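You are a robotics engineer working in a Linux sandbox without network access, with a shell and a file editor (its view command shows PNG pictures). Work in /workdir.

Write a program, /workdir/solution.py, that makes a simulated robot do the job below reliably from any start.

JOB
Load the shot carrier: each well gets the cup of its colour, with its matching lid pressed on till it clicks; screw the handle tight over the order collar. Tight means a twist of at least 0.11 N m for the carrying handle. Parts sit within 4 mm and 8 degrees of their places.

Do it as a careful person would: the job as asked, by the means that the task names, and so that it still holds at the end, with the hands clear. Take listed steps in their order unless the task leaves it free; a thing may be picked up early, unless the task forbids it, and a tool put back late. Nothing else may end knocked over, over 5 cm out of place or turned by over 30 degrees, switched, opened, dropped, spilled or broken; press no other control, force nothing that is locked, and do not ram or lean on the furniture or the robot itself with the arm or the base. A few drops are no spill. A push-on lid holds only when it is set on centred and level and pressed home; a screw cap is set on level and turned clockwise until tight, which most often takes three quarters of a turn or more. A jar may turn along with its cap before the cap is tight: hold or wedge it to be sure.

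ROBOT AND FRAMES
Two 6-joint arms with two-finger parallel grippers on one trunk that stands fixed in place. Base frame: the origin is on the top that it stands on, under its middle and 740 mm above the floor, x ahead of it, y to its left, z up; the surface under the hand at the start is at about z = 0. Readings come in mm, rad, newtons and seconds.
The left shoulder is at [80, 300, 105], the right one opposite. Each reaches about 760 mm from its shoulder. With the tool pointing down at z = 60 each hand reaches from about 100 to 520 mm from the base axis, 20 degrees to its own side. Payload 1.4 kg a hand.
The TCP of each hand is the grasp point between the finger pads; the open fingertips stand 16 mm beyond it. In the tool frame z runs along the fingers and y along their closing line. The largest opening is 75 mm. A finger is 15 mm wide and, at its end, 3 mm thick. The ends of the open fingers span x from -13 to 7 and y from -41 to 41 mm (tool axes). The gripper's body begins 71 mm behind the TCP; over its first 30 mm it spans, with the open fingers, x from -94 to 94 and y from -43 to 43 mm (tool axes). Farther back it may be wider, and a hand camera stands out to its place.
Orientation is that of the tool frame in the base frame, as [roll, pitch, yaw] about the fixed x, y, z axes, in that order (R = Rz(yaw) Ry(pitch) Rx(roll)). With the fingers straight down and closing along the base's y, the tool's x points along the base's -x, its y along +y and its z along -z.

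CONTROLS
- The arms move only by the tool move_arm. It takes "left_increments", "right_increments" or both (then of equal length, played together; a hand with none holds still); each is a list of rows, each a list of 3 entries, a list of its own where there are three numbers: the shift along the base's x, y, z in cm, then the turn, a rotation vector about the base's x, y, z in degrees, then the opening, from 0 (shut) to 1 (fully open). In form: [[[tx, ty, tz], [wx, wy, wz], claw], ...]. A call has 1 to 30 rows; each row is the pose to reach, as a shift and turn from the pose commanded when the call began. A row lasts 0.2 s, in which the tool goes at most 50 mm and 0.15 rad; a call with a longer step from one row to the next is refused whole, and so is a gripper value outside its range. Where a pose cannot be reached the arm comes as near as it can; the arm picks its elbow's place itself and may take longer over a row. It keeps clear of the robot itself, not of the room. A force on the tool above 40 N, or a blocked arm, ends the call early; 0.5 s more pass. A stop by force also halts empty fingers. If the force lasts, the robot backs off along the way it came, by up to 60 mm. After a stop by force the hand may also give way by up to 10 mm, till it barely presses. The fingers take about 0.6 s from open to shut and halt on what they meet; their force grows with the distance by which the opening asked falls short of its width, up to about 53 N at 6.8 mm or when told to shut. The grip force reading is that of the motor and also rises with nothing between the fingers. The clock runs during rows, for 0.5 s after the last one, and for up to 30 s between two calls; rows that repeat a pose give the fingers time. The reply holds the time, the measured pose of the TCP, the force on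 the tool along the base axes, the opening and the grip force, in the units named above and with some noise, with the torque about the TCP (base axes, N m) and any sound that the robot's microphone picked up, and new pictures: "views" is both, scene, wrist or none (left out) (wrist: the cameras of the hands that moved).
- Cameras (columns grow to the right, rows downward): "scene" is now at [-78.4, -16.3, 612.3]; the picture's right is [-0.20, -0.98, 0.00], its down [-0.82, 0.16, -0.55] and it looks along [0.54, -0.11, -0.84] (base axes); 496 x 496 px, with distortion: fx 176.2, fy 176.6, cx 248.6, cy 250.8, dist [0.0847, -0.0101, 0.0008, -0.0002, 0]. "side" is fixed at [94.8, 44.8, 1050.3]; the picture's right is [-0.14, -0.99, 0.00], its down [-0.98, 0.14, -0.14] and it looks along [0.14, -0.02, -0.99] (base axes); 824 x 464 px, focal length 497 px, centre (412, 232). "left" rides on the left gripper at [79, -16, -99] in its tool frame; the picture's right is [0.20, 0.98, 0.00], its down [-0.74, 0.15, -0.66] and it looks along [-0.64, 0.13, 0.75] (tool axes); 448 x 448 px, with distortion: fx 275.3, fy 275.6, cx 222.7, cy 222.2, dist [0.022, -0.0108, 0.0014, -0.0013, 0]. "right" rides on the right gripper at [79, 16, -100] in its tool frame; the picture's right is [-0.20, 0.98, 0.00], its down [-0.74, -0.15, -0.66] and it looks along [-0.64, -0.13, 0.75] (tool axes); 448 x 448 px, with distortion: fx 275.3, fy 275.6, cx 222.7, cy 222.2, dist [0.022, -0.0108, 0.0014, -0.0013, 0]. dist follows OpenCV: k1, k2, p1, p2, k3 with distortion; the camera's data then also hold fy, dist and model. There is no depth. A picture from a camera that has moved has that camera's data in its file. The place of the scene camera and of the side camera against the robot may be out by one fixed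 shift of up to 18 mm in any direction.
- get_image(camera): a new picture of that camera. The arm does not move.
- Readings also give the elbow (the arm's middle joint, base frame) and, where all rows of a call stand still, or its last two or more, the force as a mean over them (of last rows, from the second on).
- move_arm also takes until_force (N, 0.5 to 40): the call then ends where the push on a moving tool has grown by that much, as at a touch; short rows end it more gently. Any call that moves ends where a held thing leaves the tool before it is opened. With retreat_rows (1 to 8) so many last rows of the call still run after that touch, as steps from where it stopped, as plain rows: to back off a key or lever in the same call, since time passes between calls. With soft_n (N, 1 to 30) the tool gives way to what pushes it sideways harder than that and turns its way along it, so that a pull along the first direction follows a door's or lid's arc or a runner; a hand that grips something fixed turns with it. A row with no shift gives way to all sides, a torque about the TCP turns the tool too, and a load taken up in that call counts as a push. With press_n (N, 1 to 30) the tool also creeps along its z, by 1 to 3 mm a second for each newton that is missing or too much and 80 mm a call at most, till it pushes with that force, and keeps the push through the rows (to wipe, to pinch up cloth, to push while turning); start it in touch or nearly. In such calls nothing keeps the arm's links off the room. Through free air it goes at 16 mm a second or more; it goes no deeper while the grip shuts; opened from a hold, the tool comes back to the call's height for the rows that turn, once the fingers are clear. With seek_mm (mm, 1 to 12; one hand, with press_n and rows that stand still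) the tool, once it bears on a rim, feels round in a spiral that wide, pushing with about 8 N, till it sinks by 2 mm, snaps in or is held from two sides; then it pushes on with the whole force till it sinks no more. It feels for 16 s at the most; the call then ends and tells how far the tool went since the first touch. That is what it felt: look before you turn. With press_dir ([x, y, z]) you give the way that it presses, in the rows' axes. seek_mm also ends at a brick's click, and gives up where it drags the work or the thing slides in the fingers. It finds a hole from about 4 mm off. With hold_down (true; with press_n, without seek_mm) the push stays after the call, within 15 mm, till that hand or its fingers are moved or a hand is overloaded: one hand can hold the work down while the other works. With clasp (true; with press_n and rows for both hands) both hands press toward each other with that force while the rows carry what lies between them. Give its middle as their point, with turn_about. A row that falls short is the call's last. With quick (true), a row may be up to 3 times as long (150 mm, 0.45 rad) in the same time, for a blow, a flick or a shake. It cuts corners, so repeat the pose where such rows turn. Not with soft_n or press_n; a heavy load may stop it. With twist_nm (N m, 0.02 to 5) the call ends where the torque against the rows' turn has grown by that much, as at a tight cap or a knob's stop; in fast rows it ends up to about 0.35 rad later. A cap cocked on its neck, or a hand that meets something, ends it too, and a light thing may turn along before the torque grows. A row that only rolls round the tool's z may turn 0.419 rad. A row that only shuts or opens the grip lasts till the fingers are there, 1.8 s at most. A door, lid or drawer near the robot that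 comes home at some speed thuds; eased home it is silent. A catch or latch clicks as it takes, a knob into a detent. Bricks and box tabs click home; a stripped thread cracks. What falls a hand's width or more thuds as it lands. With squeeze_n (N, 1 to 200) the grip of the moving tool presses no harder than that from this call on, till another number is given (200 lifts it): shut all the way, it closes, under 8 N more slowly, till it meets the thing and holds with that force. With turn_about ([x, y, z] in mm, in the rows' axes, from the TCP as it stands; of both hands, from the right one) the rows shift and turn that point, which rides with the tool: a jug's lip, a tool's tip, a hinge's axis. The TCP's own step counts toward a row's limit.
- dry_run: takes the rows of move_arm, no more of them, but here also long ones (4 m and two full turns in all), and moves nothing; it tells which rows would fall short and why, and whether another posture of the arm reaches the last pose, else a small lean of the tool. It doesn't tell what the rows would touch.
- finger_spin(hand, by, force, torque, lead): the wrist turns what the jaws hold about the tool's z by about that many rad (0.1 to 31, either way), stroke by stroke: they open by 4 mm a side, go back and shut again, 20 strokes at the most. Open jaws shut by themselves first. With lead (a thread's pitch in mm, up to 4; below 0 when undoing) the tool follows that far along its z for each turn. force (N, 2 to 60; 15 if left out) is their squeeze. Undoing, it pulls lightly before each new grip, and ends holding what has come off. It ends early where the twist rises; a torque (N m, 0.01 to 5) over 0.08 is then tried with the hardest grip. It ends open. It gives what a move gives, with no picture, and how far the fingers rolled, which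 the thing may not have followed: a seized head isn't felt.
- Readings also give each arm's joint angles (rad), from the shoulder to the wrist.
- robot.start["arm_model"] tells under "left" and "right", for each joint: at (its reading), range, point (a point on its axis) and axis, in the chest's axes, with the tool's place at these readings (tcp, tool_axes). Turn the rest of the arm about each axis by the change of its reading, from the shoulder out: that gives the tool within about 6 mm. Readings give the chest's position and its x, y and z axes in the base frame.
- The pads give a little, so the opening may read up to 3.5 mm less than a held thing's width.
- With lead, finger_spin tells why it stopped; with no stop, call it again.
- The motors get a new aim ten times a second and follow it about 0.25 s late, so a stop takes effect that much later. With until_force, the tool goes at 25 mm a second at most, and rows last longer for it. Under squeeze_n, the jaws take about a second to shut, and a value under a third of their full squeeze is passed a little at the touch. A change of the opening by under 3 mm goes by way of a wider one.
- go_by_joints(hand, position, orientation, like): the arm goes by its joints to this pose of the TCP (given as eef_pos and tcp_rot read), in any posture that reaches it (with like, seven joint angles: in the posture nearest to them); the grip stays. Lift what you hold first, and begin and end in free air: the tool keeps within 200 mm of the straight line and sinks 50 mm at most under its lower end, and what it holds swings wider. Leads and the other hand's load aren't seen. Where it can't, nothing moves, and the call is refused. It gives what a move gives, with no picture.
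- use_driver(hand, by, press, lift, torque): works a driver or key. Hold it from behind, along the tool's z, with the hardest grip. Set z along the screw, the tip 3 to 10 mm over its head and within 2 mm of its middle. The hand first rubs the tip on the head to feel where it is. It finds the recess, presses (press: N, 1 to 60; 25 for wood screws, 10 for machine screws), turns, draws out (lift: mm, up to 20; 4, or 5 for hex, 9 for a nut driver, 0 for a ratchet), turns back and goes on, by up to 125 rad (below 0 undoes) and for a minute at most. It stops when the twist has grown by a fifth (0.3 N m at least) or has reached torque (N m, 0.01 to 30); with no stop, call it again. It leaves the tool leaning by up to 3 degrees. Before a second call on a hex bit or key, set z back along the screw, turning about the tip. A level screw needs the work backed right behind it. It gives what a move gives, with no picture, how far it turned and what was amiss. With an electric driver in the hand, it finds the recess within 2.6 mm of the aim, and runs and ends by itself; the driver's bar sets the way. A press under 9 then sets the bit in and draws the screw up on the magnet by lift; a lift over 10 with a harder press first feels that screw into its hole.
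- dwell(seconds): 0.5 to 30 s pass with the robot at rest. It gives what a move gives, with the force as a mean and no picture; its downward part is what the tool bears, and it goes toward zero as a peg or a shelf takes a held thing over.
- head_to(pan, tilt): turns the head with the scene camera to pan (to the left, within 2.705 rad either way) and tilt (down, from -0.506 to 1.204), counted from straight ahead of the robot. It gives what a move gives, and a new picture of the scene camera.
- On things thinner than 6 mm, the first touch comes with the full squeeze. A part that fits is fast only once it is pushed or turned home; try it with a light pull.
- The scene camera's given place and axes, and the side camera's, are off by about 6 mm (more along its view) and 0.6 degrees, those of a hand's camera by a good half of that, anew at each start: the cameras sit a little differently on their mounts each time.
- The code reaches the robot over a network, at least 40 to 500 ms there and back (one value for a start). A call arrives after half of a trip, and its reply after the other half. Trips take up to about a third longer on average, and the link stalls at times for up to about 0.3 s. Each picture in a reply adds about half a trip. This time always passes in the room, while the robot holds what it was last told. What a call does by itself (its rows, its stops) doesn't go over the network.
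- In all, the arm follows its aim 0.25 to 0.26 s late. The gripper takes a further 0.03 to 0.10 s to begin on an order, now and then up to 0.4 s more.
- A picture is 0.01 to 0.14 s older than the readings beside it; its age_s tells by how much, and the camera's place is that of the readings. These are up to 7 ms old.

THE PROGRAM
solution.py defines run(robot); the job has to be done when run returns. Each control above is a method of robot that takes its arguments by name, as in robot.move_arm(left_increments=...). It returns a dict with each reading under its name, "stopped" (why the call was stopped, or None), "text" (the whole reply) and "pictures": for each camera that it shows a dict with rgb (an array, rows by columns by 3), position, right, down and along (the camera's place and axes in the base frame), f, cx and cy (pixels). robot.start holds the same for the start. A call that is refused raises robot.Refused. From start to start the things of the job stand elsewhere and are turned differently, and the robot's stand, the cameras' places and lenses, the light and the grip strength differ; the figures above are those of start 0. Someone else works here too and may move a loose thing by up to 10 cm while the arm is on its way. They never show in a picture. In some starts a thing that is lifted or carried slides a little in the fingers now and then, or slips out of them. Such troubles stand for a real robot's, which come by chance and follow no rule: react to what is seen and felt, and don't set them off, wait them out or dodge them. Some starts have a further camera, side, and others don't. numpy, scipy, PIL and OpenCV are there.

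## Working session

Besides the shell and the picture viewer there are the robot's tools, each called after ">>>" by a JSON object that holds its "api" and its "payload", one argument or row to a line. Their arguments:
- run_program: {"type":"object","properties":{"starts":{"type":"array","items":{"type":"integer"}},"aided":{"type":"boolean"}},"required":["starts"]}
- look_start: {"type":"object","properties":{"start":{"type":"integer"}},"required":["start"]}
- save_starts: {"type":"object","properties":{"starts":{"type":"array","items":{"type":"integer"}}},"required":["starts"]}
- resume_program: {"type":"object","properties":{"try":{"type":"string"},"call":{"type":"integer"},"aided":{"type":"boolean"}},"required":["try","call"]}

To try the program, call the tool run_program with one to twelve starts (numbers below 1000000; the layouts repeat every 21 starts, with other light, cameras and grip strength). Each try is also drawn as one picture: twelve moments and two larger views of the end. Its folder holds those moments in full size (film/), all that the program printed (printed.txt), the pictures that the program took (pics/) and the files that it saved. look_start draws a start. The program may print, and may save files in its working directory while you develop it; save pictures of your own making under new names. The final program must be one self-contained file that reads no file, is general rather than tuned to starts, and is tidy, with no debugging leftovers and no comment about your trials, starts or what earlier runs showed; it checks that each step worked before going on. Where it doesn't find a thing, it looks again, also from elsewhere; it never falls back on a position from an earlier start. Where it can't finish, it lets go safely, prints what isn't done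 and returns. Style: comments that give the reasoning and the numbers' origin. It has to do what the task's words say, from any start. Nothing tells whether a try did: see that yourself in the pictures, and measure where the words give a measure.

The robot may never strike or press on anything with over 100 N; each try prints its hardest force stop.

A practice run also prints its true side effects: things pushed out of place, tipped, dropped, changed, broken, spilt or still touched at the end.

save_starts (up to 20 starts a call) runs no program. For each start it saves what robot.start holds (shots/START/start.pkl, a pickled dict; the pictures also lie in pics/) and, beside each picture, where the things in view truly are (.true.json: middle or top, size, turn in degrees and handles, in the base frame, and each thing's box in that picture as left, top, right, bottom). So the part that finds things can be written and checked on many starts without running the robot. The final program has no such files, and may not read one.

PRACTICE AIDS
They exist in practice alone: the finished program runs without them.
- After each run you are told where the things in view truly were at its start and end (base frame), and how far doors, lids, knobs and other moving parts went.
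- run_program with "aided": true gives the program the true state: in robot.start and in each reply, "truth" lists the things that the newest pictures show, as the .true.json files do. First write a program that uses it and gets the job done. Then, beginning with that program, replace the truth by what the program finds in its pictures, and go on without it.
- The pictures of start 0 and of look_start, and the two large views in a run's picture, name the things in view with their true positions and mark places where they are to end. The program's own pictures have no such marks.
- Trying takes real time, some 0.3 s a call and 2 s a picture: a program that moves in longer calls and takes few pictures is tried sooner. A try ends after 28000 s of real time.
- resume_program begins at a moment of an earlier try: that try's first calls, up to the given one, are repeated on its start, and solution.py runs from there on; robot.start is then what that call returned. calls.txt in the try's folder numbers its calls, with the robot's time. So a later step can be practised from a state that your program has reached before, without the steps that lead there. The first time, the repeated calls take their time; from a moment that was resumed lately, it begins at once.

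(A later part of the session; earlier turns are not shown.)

View /workdir/out/m3021.png

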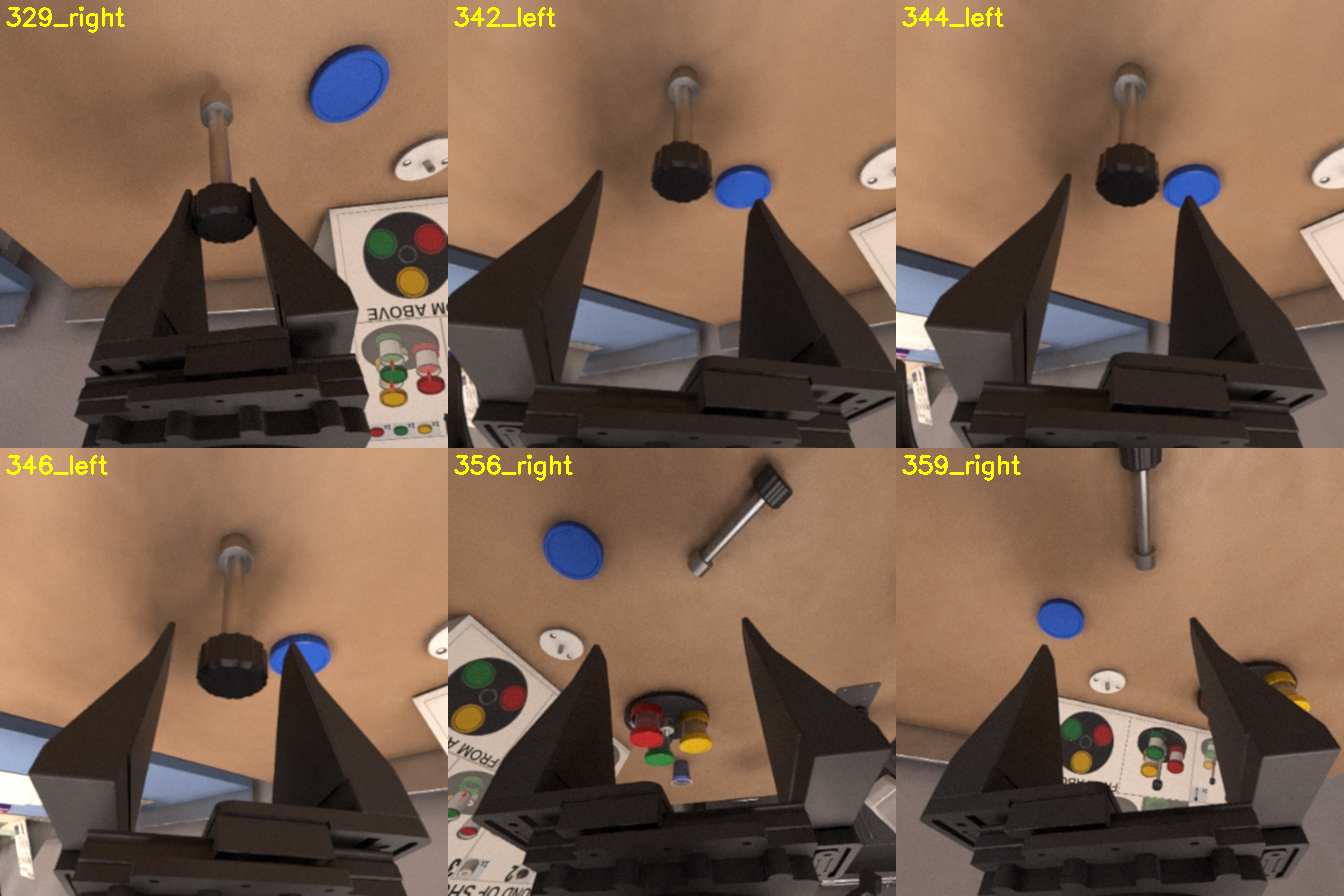

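```bash
cd /workdir/runs; cat */printed.txt | grep "FAILED" | sed 's/^[0-9. ]*//; s/\(red\|green\|yellow\) //; s/\[.*\]//; s/[0-9]\+/N/g' | cut -c1-120 | sort | uniq -c | sort -rn | head -30; grep -il thud */printed.txt; cat ../dev/rec.py; cat ../dev/x9.py | head -40; ls | cut -c1-3 | uniq -c | tr '\n' ' '
```

```text
import pickle, time as _time, types as _types, traceback as _tb, builtins as _b
np.set_printoptions(precision=2,suppress=True,linewidth=200)
_R=[None]
class Rec:
    """records every call (development only)"""
    def __init__(s,robot):
        s._r=robot; s.start=robot.start; s.Refused=robot.Refused; s.n=0; s.t=0; s.truth={}; _R[0]=s
        s._f=open('log.pkl','wb'); s._put(('start',{},robot.start,None)); s.tag=None
    def _put(s,x):
        r=dict(x[2])
        if x[0]!='start': r['pictures']={c:{k:(cv2.imencode('.jpg',v,[1,97])[1] if k=='rgb' else v) for k,v in p.items()} for c,p in (r.get('pictures') or {}).items()}
        pickle.dump((x[0],x[1],r,x[3]),s._f); s._f.flush()
    def __getattr__(s,name):
        fn=getattr(s._r,name)
        def call(**kw):
            r=fn(**kw); s.n+=1; s.t=r.get('t',s.t); s._put((name,kw,r,s.tag))
            for t in r.get('truth') or []: s.truth[t['name']]=t
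            odd={k:v for k,v in r.items() if v and not any(w in k for w in ('text','eef_pos','tcp_rot','_force','wrist_torque','grip_width','joint','elbow','chest','head pan','truth','pictures','mean force','stops so far')) and k!='t'}
            if odd: log('   !',name,odd)
            return r
        return call
_out=[None]
def log(*a):
    if _R[0] is None: return _b.print(*a) if __import__('os').environ.get('V') else None
    if _out[0] is None: _out[0]=open('out.txt','w')
    _out[0].write(f'[{_R[0].n} {_R[0].t:.0f}s] '+' '.join(f'{x:.2f}' if isinstance(x,(float,np.floating)) else str(x) for x in a)+'\n'); _out[0].flush()
def _plain(x):
    if isinstance(x,Pose): return ('Pose',x.p,x.R)
    if isinstance(x,View): return ('View',{k:(cv2.imencode('.png',(v*0.6).clip(0,255).round().astype(np.uint8))[1] if k=='rgb' else np.packbits(v>0.5) if k=='hidden' else _plain(v)) for k,v in vars(x).items() if k!='maps'})
    if isinstance(x,(Arm,Thing,Room)): return ('Obj',type(x).__name__,{k:_plain(v) for k,v in vars(x).items() if k!='robot'})
    if isinstance(x,dict): return {k:_plain(v) for k,v in x.items()}
    if isinstance(x,Solid): return ('Solid',tuple(x))
    if isinstance(x,(list,tuple,set)): return [_plain(v) for v in x]
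    return x
def keep(tag,**kw):
    if _R[0] is not None:
        with open('keep.pkl','ab') as f: pickle.dump((tag,_R[0].n,_plain(kw)),f)
def true_rel(name):
    T=_R[0].truth; w=name.split(); k=[n for n in T if all(x in n.split() for x in w)]
    if not k or 'shot carrier' not in T: return None
    t,c=T[k[0]],T['shot carrier']
    return dict(at=t['centre'][:2],z=t['foot_top_z'],tilt=t['tilt'],yaw=t['yaw'],carrier=c['centre'][:2]+[c['yaw']])
def true_miss(job,name,p):
    """true foot minus believed foot, both relative to the carrier; and true tilt"""
    t=_R[0] and true_rel(name)
    if not t: return ''
    c=Pose(t['carrier'][:2]+[0],rot_z(t['carrier'][2]*DEG)); a=np.arctan2(*(job.carrier.R@c.R.T)[1::-1,0]); a=wrap(12*a)/12
    q=job.carrier.p+rot_z(a)@(np.r_[t['at'],t['z'][0]]-c.p)
    return f"T{(q-p).round().astype(int)} t{t['tilt']:.0f}"
def true_screw():
    t=_R[0] and true_rel('handle')
    return f"z{t['z'][0]} t{t['tilt']} y{t['yaw']} c{t['carrier']}" if t else ''
if 'run' in globals():
    _run=run
    def run(robot):
        try: _run(robot)
        except Exception as e: log(_tb.format_exc()); _b.print('CRASH',repr(e))
_seek=Survey.seek
def seek(self,thing):
    try: _seek(self,thing)
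    except Failed as e:
        log('seek failed',e)
        if thing.name not in self.things: raise
Survey.seek=seek
_look=Survey.look_round
def look_round(job):
    _look(job)
    if max(a.table[0] for a in job.arms.values())>300: return
    for name,hand,d in (('red lid','right',(89 if job.carrier.p[0]<380 else 95,-12)),('green cup','left',(103,20))):
        th=job.things[name]; spot=job.arms[hand].base*[1,1,0]+[*d,0]; plan=job.choose(th,spot); log('TEST',name,plan and (plan.tilt/DEG,plan.take,plan.put))
        if plan:
            job.pick(th,plan); job.set_down(plan.arm,spot,plan.put.yaw); job.rise(plan.arm)
            th.place=th.place+[60,30,0]
Survey.look_round=look_round
      1 002       1 004       4 005       1 006       1 007       3 008       2 009       2 010       1 011       1 012       1 013       1 014       4 015       1 016      10 017       8 018       4 019       1 020       1 021       1 022       1 023       1 024      12 025       4 026      12 027      12 028      12 029       1 030       1 031       1 032      12 033      12 034      12 035       2 044      12 045       3 046      12 047      12 048 
```

```bash
cd /workdir; sed -n 110,260p src/d_vision.py; cat src/g_find.py
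```

```text
    def rays(self, pixels):
        seen = (np.asarray(pixels, float) - self.middle) / self.focal
        flat = seen.copy()
        for _ in range(6):
            flat += seen - np.stack(self.distort(flat[..., 0], flat[..., 1]), -1)
        return unit(np.concatenate([flat, np.ones_like(flat[..., :1])], -1)) @ self.pose.R.T

    def on_level(self, pixels, z):
        rays = self.rays(pixels)
        return self.pose.p + rays * ((z - self.pose.p[2]) / np.minimum(rays[..., 2], -1e-3))[..., None]

    def hide(self, points):
        """Mask the convex body with these corners, and three pixels round it."""
        ahead = (np.asarray(points) - self.pose.p) @ self.pose.R[:, 2] > 1
        if ahead.any():
            hull = cv2.convexHull(self.project(points)[ahead].round().astype(np.int32))
            cv2.fillConvexPoly(self.hidden, hull, 1.0)
            cv2.polylines(self.hidden, [hull], True, 1.0, 6)


# ---------------------------------------------------------------------------- outline fitting

# Share and count of the outline's points that lie on an edge; merit is that share, less for an unlikely pose.
Fit = namedtuple("Fit", "pose share count merit")


def radius_at(solid, height):
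    return solid.radius - solid.taper * (solid.top - height)


def first_hit(solids, eye, rays):
    """For each ray the stuff that it meets first ("" for none)."""
    nearest, stuff = np.full(len(rays), np.inf), np.full(len(rays), "", "U8")
    rise = np.where(np.abs(rays[:, 2]) < 1e-9, 1e-9, rays[:, 2])
    for s in solids:
        offset = eye[:2] - [s.x, s.y]
        radius = radius_at(s, eye[2])
        flat = np.maximum(rays[:, 0] ** 2 + rays[:, 1] ** 2 - (s.taper * rise) ** 2, 1e-9)
        closest = (radius * s.taper * rise - rays[:, :2] @ offset) / flat
        miss = offset @ offset / flat - closest ** 2
        outer, inner = (np.sqrt(np.maximum(r * r / flat - miss, 0)) for r in (radius, s.bore))
        ends = np.sort([(s.bottom - eye[2]) / rise, (s.top - eye[2]) / rise], axis=0)
        enter, leave = np.maximum(ends[0], closest - outer), np.minimum(ends[1], closest + outer)
        enter = np.where(np.abs(enter - closest) < inner, closest + inner, enter)
        hit = (enter < leave) & (enter > 0) & (enter < nearest)
        nearest[hit], stuff[hit] = enter[hit], s.stuff
    return stuff


def outline(view, solids, pose):
    """The visible borders between stuffs: model points, their pixels, outward normals and stuffs."""
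    eye = pose.inverse()(view.pose.p)
    points, tangents, stuffs = [], [], []
    for s in solids:
        if s.stuff in ("plain", "murky"):
            continue
        lines = [circle(r, z, int(20 + 1.6 * r)) for z in ([s.top, s.bottom] if s.top - s.bottom > 0.1 else [s.top])
                 for r in (radius_at(s, z), s.bore) if r]
        along = [unit(np.cross(UP, line)) for line in lines]
        dx, dy = eye[:2] - [s.x, s.y]
        if np.hypot(dx, dy) > radius_at(s, eye[2]):
            heights = np.arange(s.bottom + 2, s.top - 1, 2.5)[:, None]
            for side in (-1, 1):
                angle = np.arctan2(dy, dx) + side * np.arccos(radius_at(s, eye[2]) / np.hypot(dx, dy))
                lines.append(radius_at(s, heights) * heading(angle) + heights * UP)
                along.append(np.ones_like(heights) * (UP + s.taper * heading(angle)))
        points.append(np.vstack(lines) + [s.x, s.y, 0])
        tangents += along
        stuffs += [s.stuff] * len(points[-1])
    points, stuffs = np.vstack(points), np.array(stuffs)
    pixels = view.project(pose(points))
    normals = unit((view.project(pose(points + 0.2 * np.vstack(tangents))) - pixels)[:, ::-1] * [-1, 1])
    far_a, a, b, far_b = (first_hit(solids, eye, view.rays(pixels + step * normals) @ pose.R)
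                          for step in (-2.2, -0.4, 0.4, 2.2))
    keep = (a != b) & (a == far_a) & (b == far_b) & ((a == stuffs) | (b == stuffs)) & (a != "murky") & (b != "murky")
    keep &= ~np.isin(stuffs, COLOURS) | ((a != "clear") & (b != "clear"))  # a drink's colour goes on down its cup
    keep &= sample(view.hidden, pixels[None])[0] < 0.01
    normals[b == stuffs] *= -1
    return points[keep], pixels[keep], normals[keep], stuffs[keep]


def find_edges(view, pixels, normals, stuffs, reach):
    """Search up to `reach` pixels along each normal for the place where its stuff ends."""
    def across(centres, steps):
        return sample(view.rgb, centres[:, None] + steps[:, None] * normals[:, None])

    steps = np.arange(-reach - 1.5, reach + 1.6, 0.5)
    colours = across(pixels, steps)
    inner = (colours[:, :-6] + colours[:, 1:-5]) / 2
    outer = (colours[:, 6:] + colours[:, 5:-1]) / 2
    contrast = np.log((inner + 15) / (outer + 15))
    drop = np.minimum(norm(contrast) + 3 * norm(contrast - contrast.mean(-1, keepdims=True)), 2.5)
    for stuff in set(stuffs) - {"shiny", "pale", "clear"}:
        rows = stuffs == stuff
        fall = likeness(inner[rows], stuff) - likeness(outer[rows], stuff)
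        if stuff in ("white", "black"):
            fall += contrast[rows][..., 2] if stuff == "white" else -contrast[rows][..., 0]
        drop[rows] *= ramp(fall, 0, 0.4)
    steps = steps[3:-3]
    best = (drop * (1 - 0.5 * (steps / reach) ** 2)).argmax(1)
    edges = pixels + steps[best, None] * normals
    # The edge lies where the colour is half way; in linear light, or bright things would look too large.
    for _ in range(2):
        light = across(edges, np.arange(-2.5, 2.6, 0.5)) ** 2
        light -= 0.6 * light.mean(-1, keepdims=True)
        inner, outer = light[:, :2].mean(1, keepdims=True), light[:, -2:].mean(1, keepdims=True)
        inside = ((light[:, 2:-2] - outer) * (inner - outer)).sum(-1) / (((inner - outer) ** 2).sum(-1) + 1)
        edges += np.clip((inside.sum(1) - 3.5) / 2, -0.7, 0.7)[:, None] * normals
    return edges, drop[np.arange(len(best)), best] > 0.2


def fit_outline(view, solids, guess, shift_sd, turn_sd, reaches=(7, 4, 2.5, 2), pivot=(0, 0, 0), start=None):
    """Move a model from `start` until its outline lies on the picture's edges.

    shift_sd and turn_sd tell how far it may be from `guess`, along and about the frame's axes.
    """
    prior = 1 / np.r_[np.ones(3) * shift_sd, np.ones(3) * turn_sd].clip(1e-6) ** 2
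    centre = guess(pivot)

    def posed(x):
        turn = rot(x[3:])
        return Pose(centre + x[:3] + turn @ (guess.p - centre), turn @ guess.R)

    x = np.zeros(6) if start is None else np.r_[start(pivot) - centre, rotvec(start.R @ guess.R.T)]
    for reach in reaches:
        points, pixels, normals, stuffs = outline(view, solids, posed(x))
        if len(points) < 10:
            return Fit(guess, 0.0, 0, 0.0)
        edges, found = find_edges(view, pixels, normals, stuffs, reach)
        trust = found * np.where(stuffs == "clear", 0.3, 1)  # a cup's wall and its drink give two edges, 1 mm apart

        def misses(x):
            return ((view.project(posed(x)(points)) - edges) * normals).sum(1)

        slopes = np.array([(misses(x + 1e-4 * e) - misses(x)) / 1e-4 for e in np.eye(6)]).T
        for scale in (0.6, 0.35, 0.22, 0.22):
            weights = trust / (1 + (misses(x) / (scale * reach)) ** 2)
            # Neighbouring edges err together: they count as 30 independent ones, good to 0.3 pixels.
            weighted = slopes.T * weights * min(1, 30 / len(points)) / 0.3 ** 2
            x -= np.linalg.solve(weighted @ slopes + np.diag(prior), weighted @ misses(x) + prior * x)
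    matched = found & (np.abs(misses(x)) < 1)
    return Fit(posed(x), matched.mean(), int(matched.sum()), matched.mean() - 0.01 * prior @ x ** 2)


def best_fit(fits):
    return max(fits, key=lambda fit: fit.merit)


# ---------------------------------------------------------------------------- finding things

SEEN, SURE = 0.5, 0.78  # scores of a part's probes; a clear sight of it gives about 1


def grid(*axes):
    return np.stack(np.meshgrid(*axes, indexing="ij"), -1).reshape(-1, len(axes)).astype(float)


def disc(radius, z):
    return np.vstack([circle(0.35 * radius, z, 4), circle(0.7 * radius, z, 8), circle(radius, z, 14)])


def agreement(views, probes, places):
    """How well a thing at each place (x, y, yaw) explains the pictures.

    A probe is (points of the thing, a stuff, a weight): the weight counts as far as they show that stuff.
    """
    scores = []
    for some in np.array_split(places, len(places) // 4000 + 1):
        score = np.zeros(len(some))
        for points, stuff, weight in probes:
            flat = (some[:, :1] + 1j * some[:, 1:2]) + np.exp(1j * some[:, 2:]) * (points[:, 0] + 1j * points[:, 1])
            spots = np.stack([flat.real, flat.imag, np.broadcast_to(points[:, 2], flat.shape)], -1)
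            shown, seen = 0, 0
            for view in views:
                pixels = view.project(spots)
                visible = 1 - sample(view.hidden, pixels)
                shown = shown + (sample(view.like(stuff), pixels) * visible).mean(1)
                seen = seen + visible.mean(1)
            # The last term discounts what only one of many views shows.
            score += weight * shown / (np.maximum(seen, 0.35) + 0.1 * min(len(views), 4))
        scores.append(score)
    return np.concatenate(scores)


def best_place(views, probes, places, steps):
    """The best of these places, refined from the steps between them down to an eighth; and its score."""
    for _ in range(4):
        leaders = places[np.argsort(-agreement(views, probes, places))[:6]]
        steps = np.array(steps) / 2
        places = (leaders[:, None] + grid(*[[-s, 0, s] if s else [0] for s in steps])).reshape(-1, 3)
    scores = agreement(views, probes, places)
    return places[scores.argmax()], scores.max()


def find_leaflet(views, near=None):
    """The leaning sheet: paper along its edges, bare table before it, no paper beside it.  Near a known pose, more finely."""
    def sheet(ups, sides):
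        up, side = grid(ups, sides).T
        return np.c_[up * np.cos(LEAFLET_SLOPE), side, up * np.sin(LEAFLET_SLOPE)]

    across, upward = np.linspace(-195, 195, 14), np.linspace(15, 270, 7)
    places = grid(np.arange(150, 800, 20), np.arange(-500, 501, 20), np.arange(-110, 111, 5) * DEG)
    stages = [(18, (20, 20, 5 * DEG)), (6, (16, 16, 3 * DEG))]
    if near:
        places, stages = np.r_[near.p[:2], rotvec(near.R)[2]][None], [stages[1], (3, (8, 8, 2 * DEG))]
    for band, steps in stages:
        inside, outside = LEAFLET_HALF - band, LEAFLET_HALF + band
        probes = [(sheet([band], across), "paper", 1), (sheet([band], across), "table", -0.5),
                  (grid([-1.5 * band], across, [0]), "table", 1), (sheet([100, 200], across), "table", -1),
                  (sheet(upward, [-inside, inside]), "paper", 1), (sheet(upward, [-outside, outside]), "paper", -1)]
        place, score = best_place(views, probes, places, steps)
        places = place[None]
    return Pose([*place[:2], 0], rot_z(place[2])), score


def well_probes(middle, colour, top=None):
    """An empty well is a ring of its colour; a filled one shows a disc of it, at the height `top`."""
    if top:
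        return [(disc(21, top) + middle * [1, 1, 0], colour, 1 / 3)]
    return [(circle(24, WELL_TOP - 7, 12) + middle * [1, 1, 0], colour, 1 / 3),
            (circle(6, WELL_TOP - 7, 4) + middle * [1, 1, 0], colour, -1 / 3)]


def find_carrier(view, wells, near=None, tops=()):
    """The black disc with three coloured rings: its pose, its wells (found if none are given) and a score of about 1."""
    middle, span = ([400, 0, 0], 450) if near is None else (near * [1, 1, 0], 130)
    places = middle + grid(np.arange(-span, span, 8), np.arange(-span, span, 8), [0])
    plate = [(disc(72, DECK), "table", -1), (disc(72, DECK), "black", 1), (circle(98, DECK / 2, 16), "black", -1)]
    plate += [(disc(66, WELL_TOP), colour, 1) for colour in COLOURS]
    places = places[np.argsort(-agreement([view], plate, places))[:40]]
    places = (places[:, None] + grid([-2, 2], [-2, 2], np.arange(0, 360, 6) * DEG)).reshape(-1, 3)
    if not wells:
        middles = [WELL_CIRCLE * heading(angle * DEG) + DECK * UP for angle in (0, 120, 240)]
        rings = [{colour: agreement([view], well_probes(m, colour), places) for colour in COLOURS} for m in middles]
        order = max(itertools.permutations(COLOURS, 3), key=lambda o: sum(r[c] for r, c in zip(rings, o)).max())
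        wells = dict(zip(order, middles))
    probes = [probe for colour, m in wells.items() for probe in well_probes(m, colour, dict(tops).get(colour))]
    place, score = best_place([view], probes, places, (4, 4, 6 * DEG))
    return Pose([*place[:2], 0], rot_z(place[2])), wells, score


def part_probes(thing):
    """The top of a part shows its stuff, and what lies round it does not."""
    stuff, z, inner, outer = {"cup": (thing.colour, DRINK_LEVEL, 19, 28), "lid": (thing.colour, LID_HEIGHT - 4, 25, 34),
                              "collar": ("white", COLLAR_HEIGHT - 2, 11, 21), "stand": ("white", 4, 24, 32),
                              "handle": ("black", HANDLE_HEIGHT - 8, 14, 27)}[thing.kind]
    return [(disc(inner, z), stuff, 1), (circle(outer, z, 16), stuff, -0.8), (circle(outer + 8, z, 12), "table", 0.2)]


def any_shows(views, thing, place):
    """Whether a view has the thing's outline at about this place; a shadow or a printed picture has under 0.4 of it."""
    fits = (fit_outline(view, thing.solids, Pose(place), (8, 8, 2), 0) for view in views)
    return any(fit.share > 0.5 and fit.count > 48 for fit in fits)


def find_part(views, thing, allowed):
    """The best place for a part among those that show its stuff and pass the test `allowed`; and its score.

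    Of doubtful places that score about alike, one that has the part's outline goes first.
    """
    probes = part_probes(thing)
    top, stuff, _ = probes[0]
    spots = np.vstack([view.on_level(2 * np.argwhere((view.like(stuff) - view.hidden)[::2, ::2] > 0.6)[:, ::-1], top[0, 2])
                       for view in views] + [thing.place])
    places = np.unique((spots * [1, 1, 0] / 7).round(), axis=0) * 7
    places = places[allowed(places)]
    if not len(places):
        return thing.place, 0.0
    places, choices = places[np.argsort(-agreement(views, probes, places))], []
    while len(places) and len(choices) < 15:
        place, score = best_place(views, probes, places[:6], (7, 7, 0))
        choices.append((place, score))
        if score < 0.6 * choices[0][1]:
            break
        if score > SURE or any_shows(views, thing, place):
            return place, score
        places = places[norm(places - place) > 35]
    return choices[0]


def hide_solids(view, solids, pose):
    for s in solids:
        view.hide(pose(np.vstack([circle(s.radius + 1, z, 16) for z in (s.bottom, s.top)]) + [s.x, s.y, 0]))


def hide_arm(view, arm):
    for *centre, radius in arm_balls(arm, arm.joints, arm.width):
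        if (centre - view.pose.p) @ view.pose.R[:, 2] > 2 * radius:
            view.hide(centre + circle(0.85 * radius + 4, 0, 10) @ view.pose.R.T)
```

```bash
cd /workdir/runs; ls */out.txt | wc -l; cat 02[5-9]*/out.txt 03*/out.txt 04*/out.txt | grep "FAILED" | sed 's/^\[[^]]*\] //; s/\(red\|green\|yellow\) //; s/\[.*\]//; s/[0-9]\+/N/g' | cut -c1-140 | sort | uniq -c | sort -rn | head -20; echo; grep -l "left the tool\|slipped\|slid to\|thud" */out.txt | while read f; do echo "== $f"; grep -B3 "FAILED.*\(left the tool\|slipped\|slid to\)" $f | grep -v settle | cut -c1-190 | head -4; grep "DONE\|STOPPED" $f | cut -c1-120; done; echo; grep -c "\] slid 0" */out.txt | grep -v ":0"
```

```text
135
     18 FAILED the cup is not where it was
     15 FAILED the collar is not where it was
     13 FAILED the lid is not where it was
     12 FAILED the handle is not where it was
      7 FAILED there is no room to slide the cup nearer
      6 FAILED the left arm did not get there: row N (row N: the arm would meet the other arm; short by N.N mm and N.N rad)
      6 FAILED no arm can take the collar to the carrier
      4 FAILED the right arm did not get there: stopped in row N (right hand): the held thing left the tool; the commanded pose is now the measuone
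      3 FAILED the handle is nowhere to be seen
      2 FAILED the right arm does not reach 
      1 FAILED the right arm did not get there: stopped in row N (right hand): the arm was blocked; the commanded pose is now the measuone
      1 FAILED the right arm did not get there: row N (row N: the arm would meet the robot's body; short by N.N mm and N.N rad)
      1 FAILED the lid did not click
      1 FAILED the handle slipped out of the fingers
      1 FAILED the handle did not stay on the stud
      1 FAILED the fingers shut to N mm on the lid

== 025_start26/out.txt
[428 940s] carrier 0.87 303 [-0.6  1.3 -0.2] [ 0.   0.2 -0.5]
[428 940s] screw 1117 T 0.36 drag 0.74 lag 2.22 [0.4, -2.1, 6.0] z36.0 t0 y76.0 c[409.0, -104.0, -178.0]
[429 942s]    ! move_arm {'stopped': 'stopped in row 4 (right hand): the held thing left the tool; the commanded pose is now the measured one', 'stopped in row 4 (right hand)': 'the held thi
[429 942s] FAILED the right arm did not get there: stopped in row 4 (right hand): the held thing left the tool; the commanded pose is now the measured one
[453 990s] DONE
== 026_start22/out.txt
[195 539s] gripped 47.40 16.20
[196 541s]    ! move_arm {'stopped': 'stopped in row 4 (right hand): the held thing left the tool; the commanded pose is now the measured one', 'stopped in row 4 (right hand)': 'the held thi
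[196 541s] FAILED the right arm did not get there: stopped in row 4 (right hand): the held thing left the tool; the commanded pose is now the measured one
[503 1240s] DONE
== 027_start106/out.txt
[219 596s] gripped 30.80 45.80
[221 598s] grip handle 30.80 0.84 116 [-0.   0.5  0.4] [-0.7  0.4  0.1] T[-4  5  1] t0
[222 600s]    ! move_arm {'stopped': 'stopped in row 10 (right hand): the held thing left the tool; the commanded pose is now the measured one', 'stopped in row 10 (right hand)': 'the held t
[222 600s] FAILED the right arm did not get there: stopped in row 10 (right hand): the held thing left the tool; the commanded pose is now the measured one
[533 1299s] DONE
== 029_start85/out.txt
[183 535s] pinch miss [-1.  -0.8 -4.8] [-5.2, -2.5, -1.0]
[184 539s] gripped 48.30 15.30
[186 543s]    ! move_arm {'stopped': 'stopped in row 10 (right hand): the held thing left the tool; the commanded pose is now the measured one', 'stopped in row 10 (right hand)': 'the held t
[186 543s] FAILED the right arm did not get there: stopped in row 10 (right hand): the held thing left the tool; the commanded pose is now the measured one
[243 672s] STOPPED the yellow cup is not where it was
== 033_start190/out.txt
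[498 1419s] STOPPED the handle is not where it was
== 034_start155/out.txt
[245 635s] gripped 30.60 46.20
[247 638s]    ! move_arm {'stopped': 'stopped in row 1 (left hand): the held thing left the tool; the commanded pose is now the measured one', 'stopped in row 1 (left hand)': 'the held thing
[247 638s] FAILED the handle slipped out of the fingers
[444 1064s] DONE

015_start5/out.txt:1
018_start15/out.txt:1
018_start17/out.txt:1
018_start18/out.txt:1
025_start26/out.txt:1
026_start22/out.txt:1
026_start56/out.txt:1
027_start105/out.txt:3
027_start106/out.txt:1
027_start109/out.txt:2
027_start111/out.txt:1
028_start109/out.txt:1
028_start124/out.txt:1
029_start130/out.txt:1
029_start169/out.txt:1
033_start140/out.txt:1
034_start211/out.txt:1
045_start2002/out.txt:1
```

```bash
cd /workdir/dev; cat mock.py t41.py ed.py state.py | cut -c1-260; cat o s
```

```text
from lib import *
import time
class Mock:
    Refused=ValueError
    def __init__(s,n):
        s.start=start(n); s.r=dict(s.start); s.rows=0
    def move_arm(s,**kw):
        s.r=dict(s.r); s.r['stopped']=None
        for h in SIDE:
            if h+'_increments' in kw:
                rows=kw[h+'_increments']; assert 1<=len(rows)<=30; s.rows+=len(rows)
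                pp,pR=np.zeros(3),np.eye(3)
                for p,w,c in rows:
                    R=rot(np.array(w)*DEG); assert norm(np.array(p)-pp)<5 and norm(rotvec(R@pR.T))<0.15,(p,pp,norm(rotvec(R@pR.T))); pp,pR=np.array(p),R
                s.r[h+'_eef_pos']=np.array(s.r[h+'_eef_pos'])+10*pp; s.r[h+'_tcp_rot']=Rotation.from_matrix(pR@Rotation.from_euler('xyz',s.r[h+'_tcp_rot']).as_matrix()).as_euler('xyz'); s.r[h+'_grip_width']=75*c
        return s.r
    def get_image(s,camera): return s.r
def world(n,cls=None,things=True):
    job=(cls or Survey)(Mock(n)); T=truth(n); l=T['leaflet']; ly=np.radians(l['yaw']+90)
    job.leaflet=Pose(np.r_[l['centre'][:2],0]-96.5*heading(ly),rot_z(ly)); c=T['shot carrier']; job.carrier=Pose(np.r_[c['centre'][:2],0],rot_z(np.radians(c['yaw']+90)))
    job.wells={c:WELL_CIRCLE*heading(a*DEG)+DECK*UP for c,a in (('yellow',0),('red',120),('green',240))}
    for a in job.arms.values(): job.rise(a)
    for a in job.arms.values(): job.park(a)
    if things:
        for k,t in T.items():
            if k not in('leaflet','shot carrier'):
                th=Thing(*kindof(k),np.r_[t['centre'][:2],0]); job.things[th.name]=th
    return job
def desc(a,P=None):
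    P=P or a.pose; y,t=yaw_and_tilt(P.R); d=P.p-arm_base(a.hand); b=np.arctan2(d[1],d[0])
    return f'b{b/DEG:.0f} r{norm(d[:2]):.0f} z{P.p[2]:.0f} y{wrap(y-b)/DEG:.0f} t{t/DEG:.0f}'
from mock import *
import lib
# whole-job planning on the mock, with relays
ev=[]
lib.log=lambda *a: ev.append('RELAY '+a[1]+str(a[2][:2])) if a[0]=='relay' else ev.append('PINCH') if a[0]=='pinch miss' else ev.append('SLIDE'+str(a[3][:2].round())) if a[0]=='beside' else None
Hands.locate=lambda *a:1; Hands.measure_grip=lambda *a:1; Hands.strays=lambda *a:[]; Arm.is_holding=lambda s: s.held is not None
def whole(job):
    for name,seat in job.seats().items():
        th=job.things[name]; seat=seat+4*UP*(name=='handle')
        try:
            p=job.plan_for(th,job.carrier(seat)); a=p.arm; ev.append(f'{a.hand[0]}{p.tilt/DEG:.0f}/{p.take.cost:.0f}')
            job.pick(th,p); goal=Pose(job.carrier(seat),rot_z(p.put.yaw))*a.grip.inverse(); job.travel(a,goal.raised(OVER_LOAD-seat[2]-3)); a.settle(goal)
            if th.kind=='lid': a.glide(a.bearing_down(goal,26)); a.glide(goal)
            job.let_go(a); a.set_opening(75)
        except Failed as e:
            ev.append('FAIL '+str(e))
            for a in job.arms.values(): a.held=None
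        th.seat=seat; th.place=job.carrier(seat)
if __name__=='__main__':
  for n in map(int,sys.argv[1:]) if len(sys.argv)>1 else range(21):
    t=time.time(); ev.clear(); job=world(n,Job); whole(job); print(n,*ev,'%.0fs'%(time.time()-t))
import glob
def sub(name,old,new,count=1):
    p=glob.glob(f'/workdir/src/{name}*.py')[0]; s=open(p).read()
    assert s.count(old)>=1,('missing',name,old)
    assert count!=1 or s.count(old)==1,('many',name,old)
    open(p,'w').write(s.replace(old,new))
def between(name,a,b,new):
    p=glob.glob(f'/workdir/src/{name}*.py')[0]; s=open(p).read()
    i=s.index(a); j=s.index(b,i+1) if b else len(s)
    open(p,'w').write(s[:i]+new+s[j:])
def _un(x):
    if isinstance(x,tuple):
        if x[0]=='Pose': return Pose(x[1],x[2])
        if x[0]=='Solid': return Solid(*x[1])
        if x[0]=='View':
            v=View.__new__(View); vars(v).update({k:_un(w) for k,w in x[1].items()}); v.rgb=cv2.imdecode(v.rgb,1).astype(np.float32)/np.float32(0.6); v.hidden=np.unpackbits(v.hidden).reshape(v.rgb.shape[:2]).astype(np.float32); v.maps={}; return v
        if x[0]=='Obj':
            c=globals()[x[1]]; o=c.__new__(c); vars(o).update(_un(x[2])); return o
    if isinstance(x,dict): return {k:_un(v) for k,v in x.items()}
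    if isinstance(x,list): return [_un(v) for v in x]
    return x

def restore(robot):
    import base64
    S=_types.SimpleNamespace(**_un(pickle.loads(base64.b64decode(b'gASVVBEAAAAAAAB9lCiMA2pvYpSMA09iapSMA0pvYpR9lCiMBGFybXOUfZQojARsZWZ0lGgCjANBcm2UfZQojARoYW5klGgHjAVlcnJvcpSMFm51bXB5Ll9jb3JlLm11bHRpYXJyYXmUjAxfcmVjb25zdHJ1Y3SUk5SMBW51bXB5lIwHbmRhcnJheZSTlEsAh
    robot=Rec(robot); S.job.robot=robot
    for a in S.job.arms.values():
        a.robot=robot
        if a.held: a.held=S.job.things[a.held.name]
    return S
#!/bin/bash
# o run[:start] [grep -v pattern]
r=${1%%:*}; s=${1#*:}; [ "$s" = "$1" ] && s='*'
for f in /workdir/runs/$(printf %03d $r)_start$s/out.txt; do echo "== $f"; sed "s/'//g; s/\.0\b//g; s/, carrier: .*//; s/  */ /g; s/\[ /[/g" $f | grep -Ev "${2:-XXXX}"; done
#!/bin/bash
./o $1 | grep -E "==|seek|stray|FAILED|slid|search|moved|relay|DONE|STOPPED|Error|!|found.*T\[[^]]*[0-9]{2}" | grep -v "heard: snap}" | sed 's#/workdir/runs/##' | cut -c1-${3:-130} | head -${2:-90}
```

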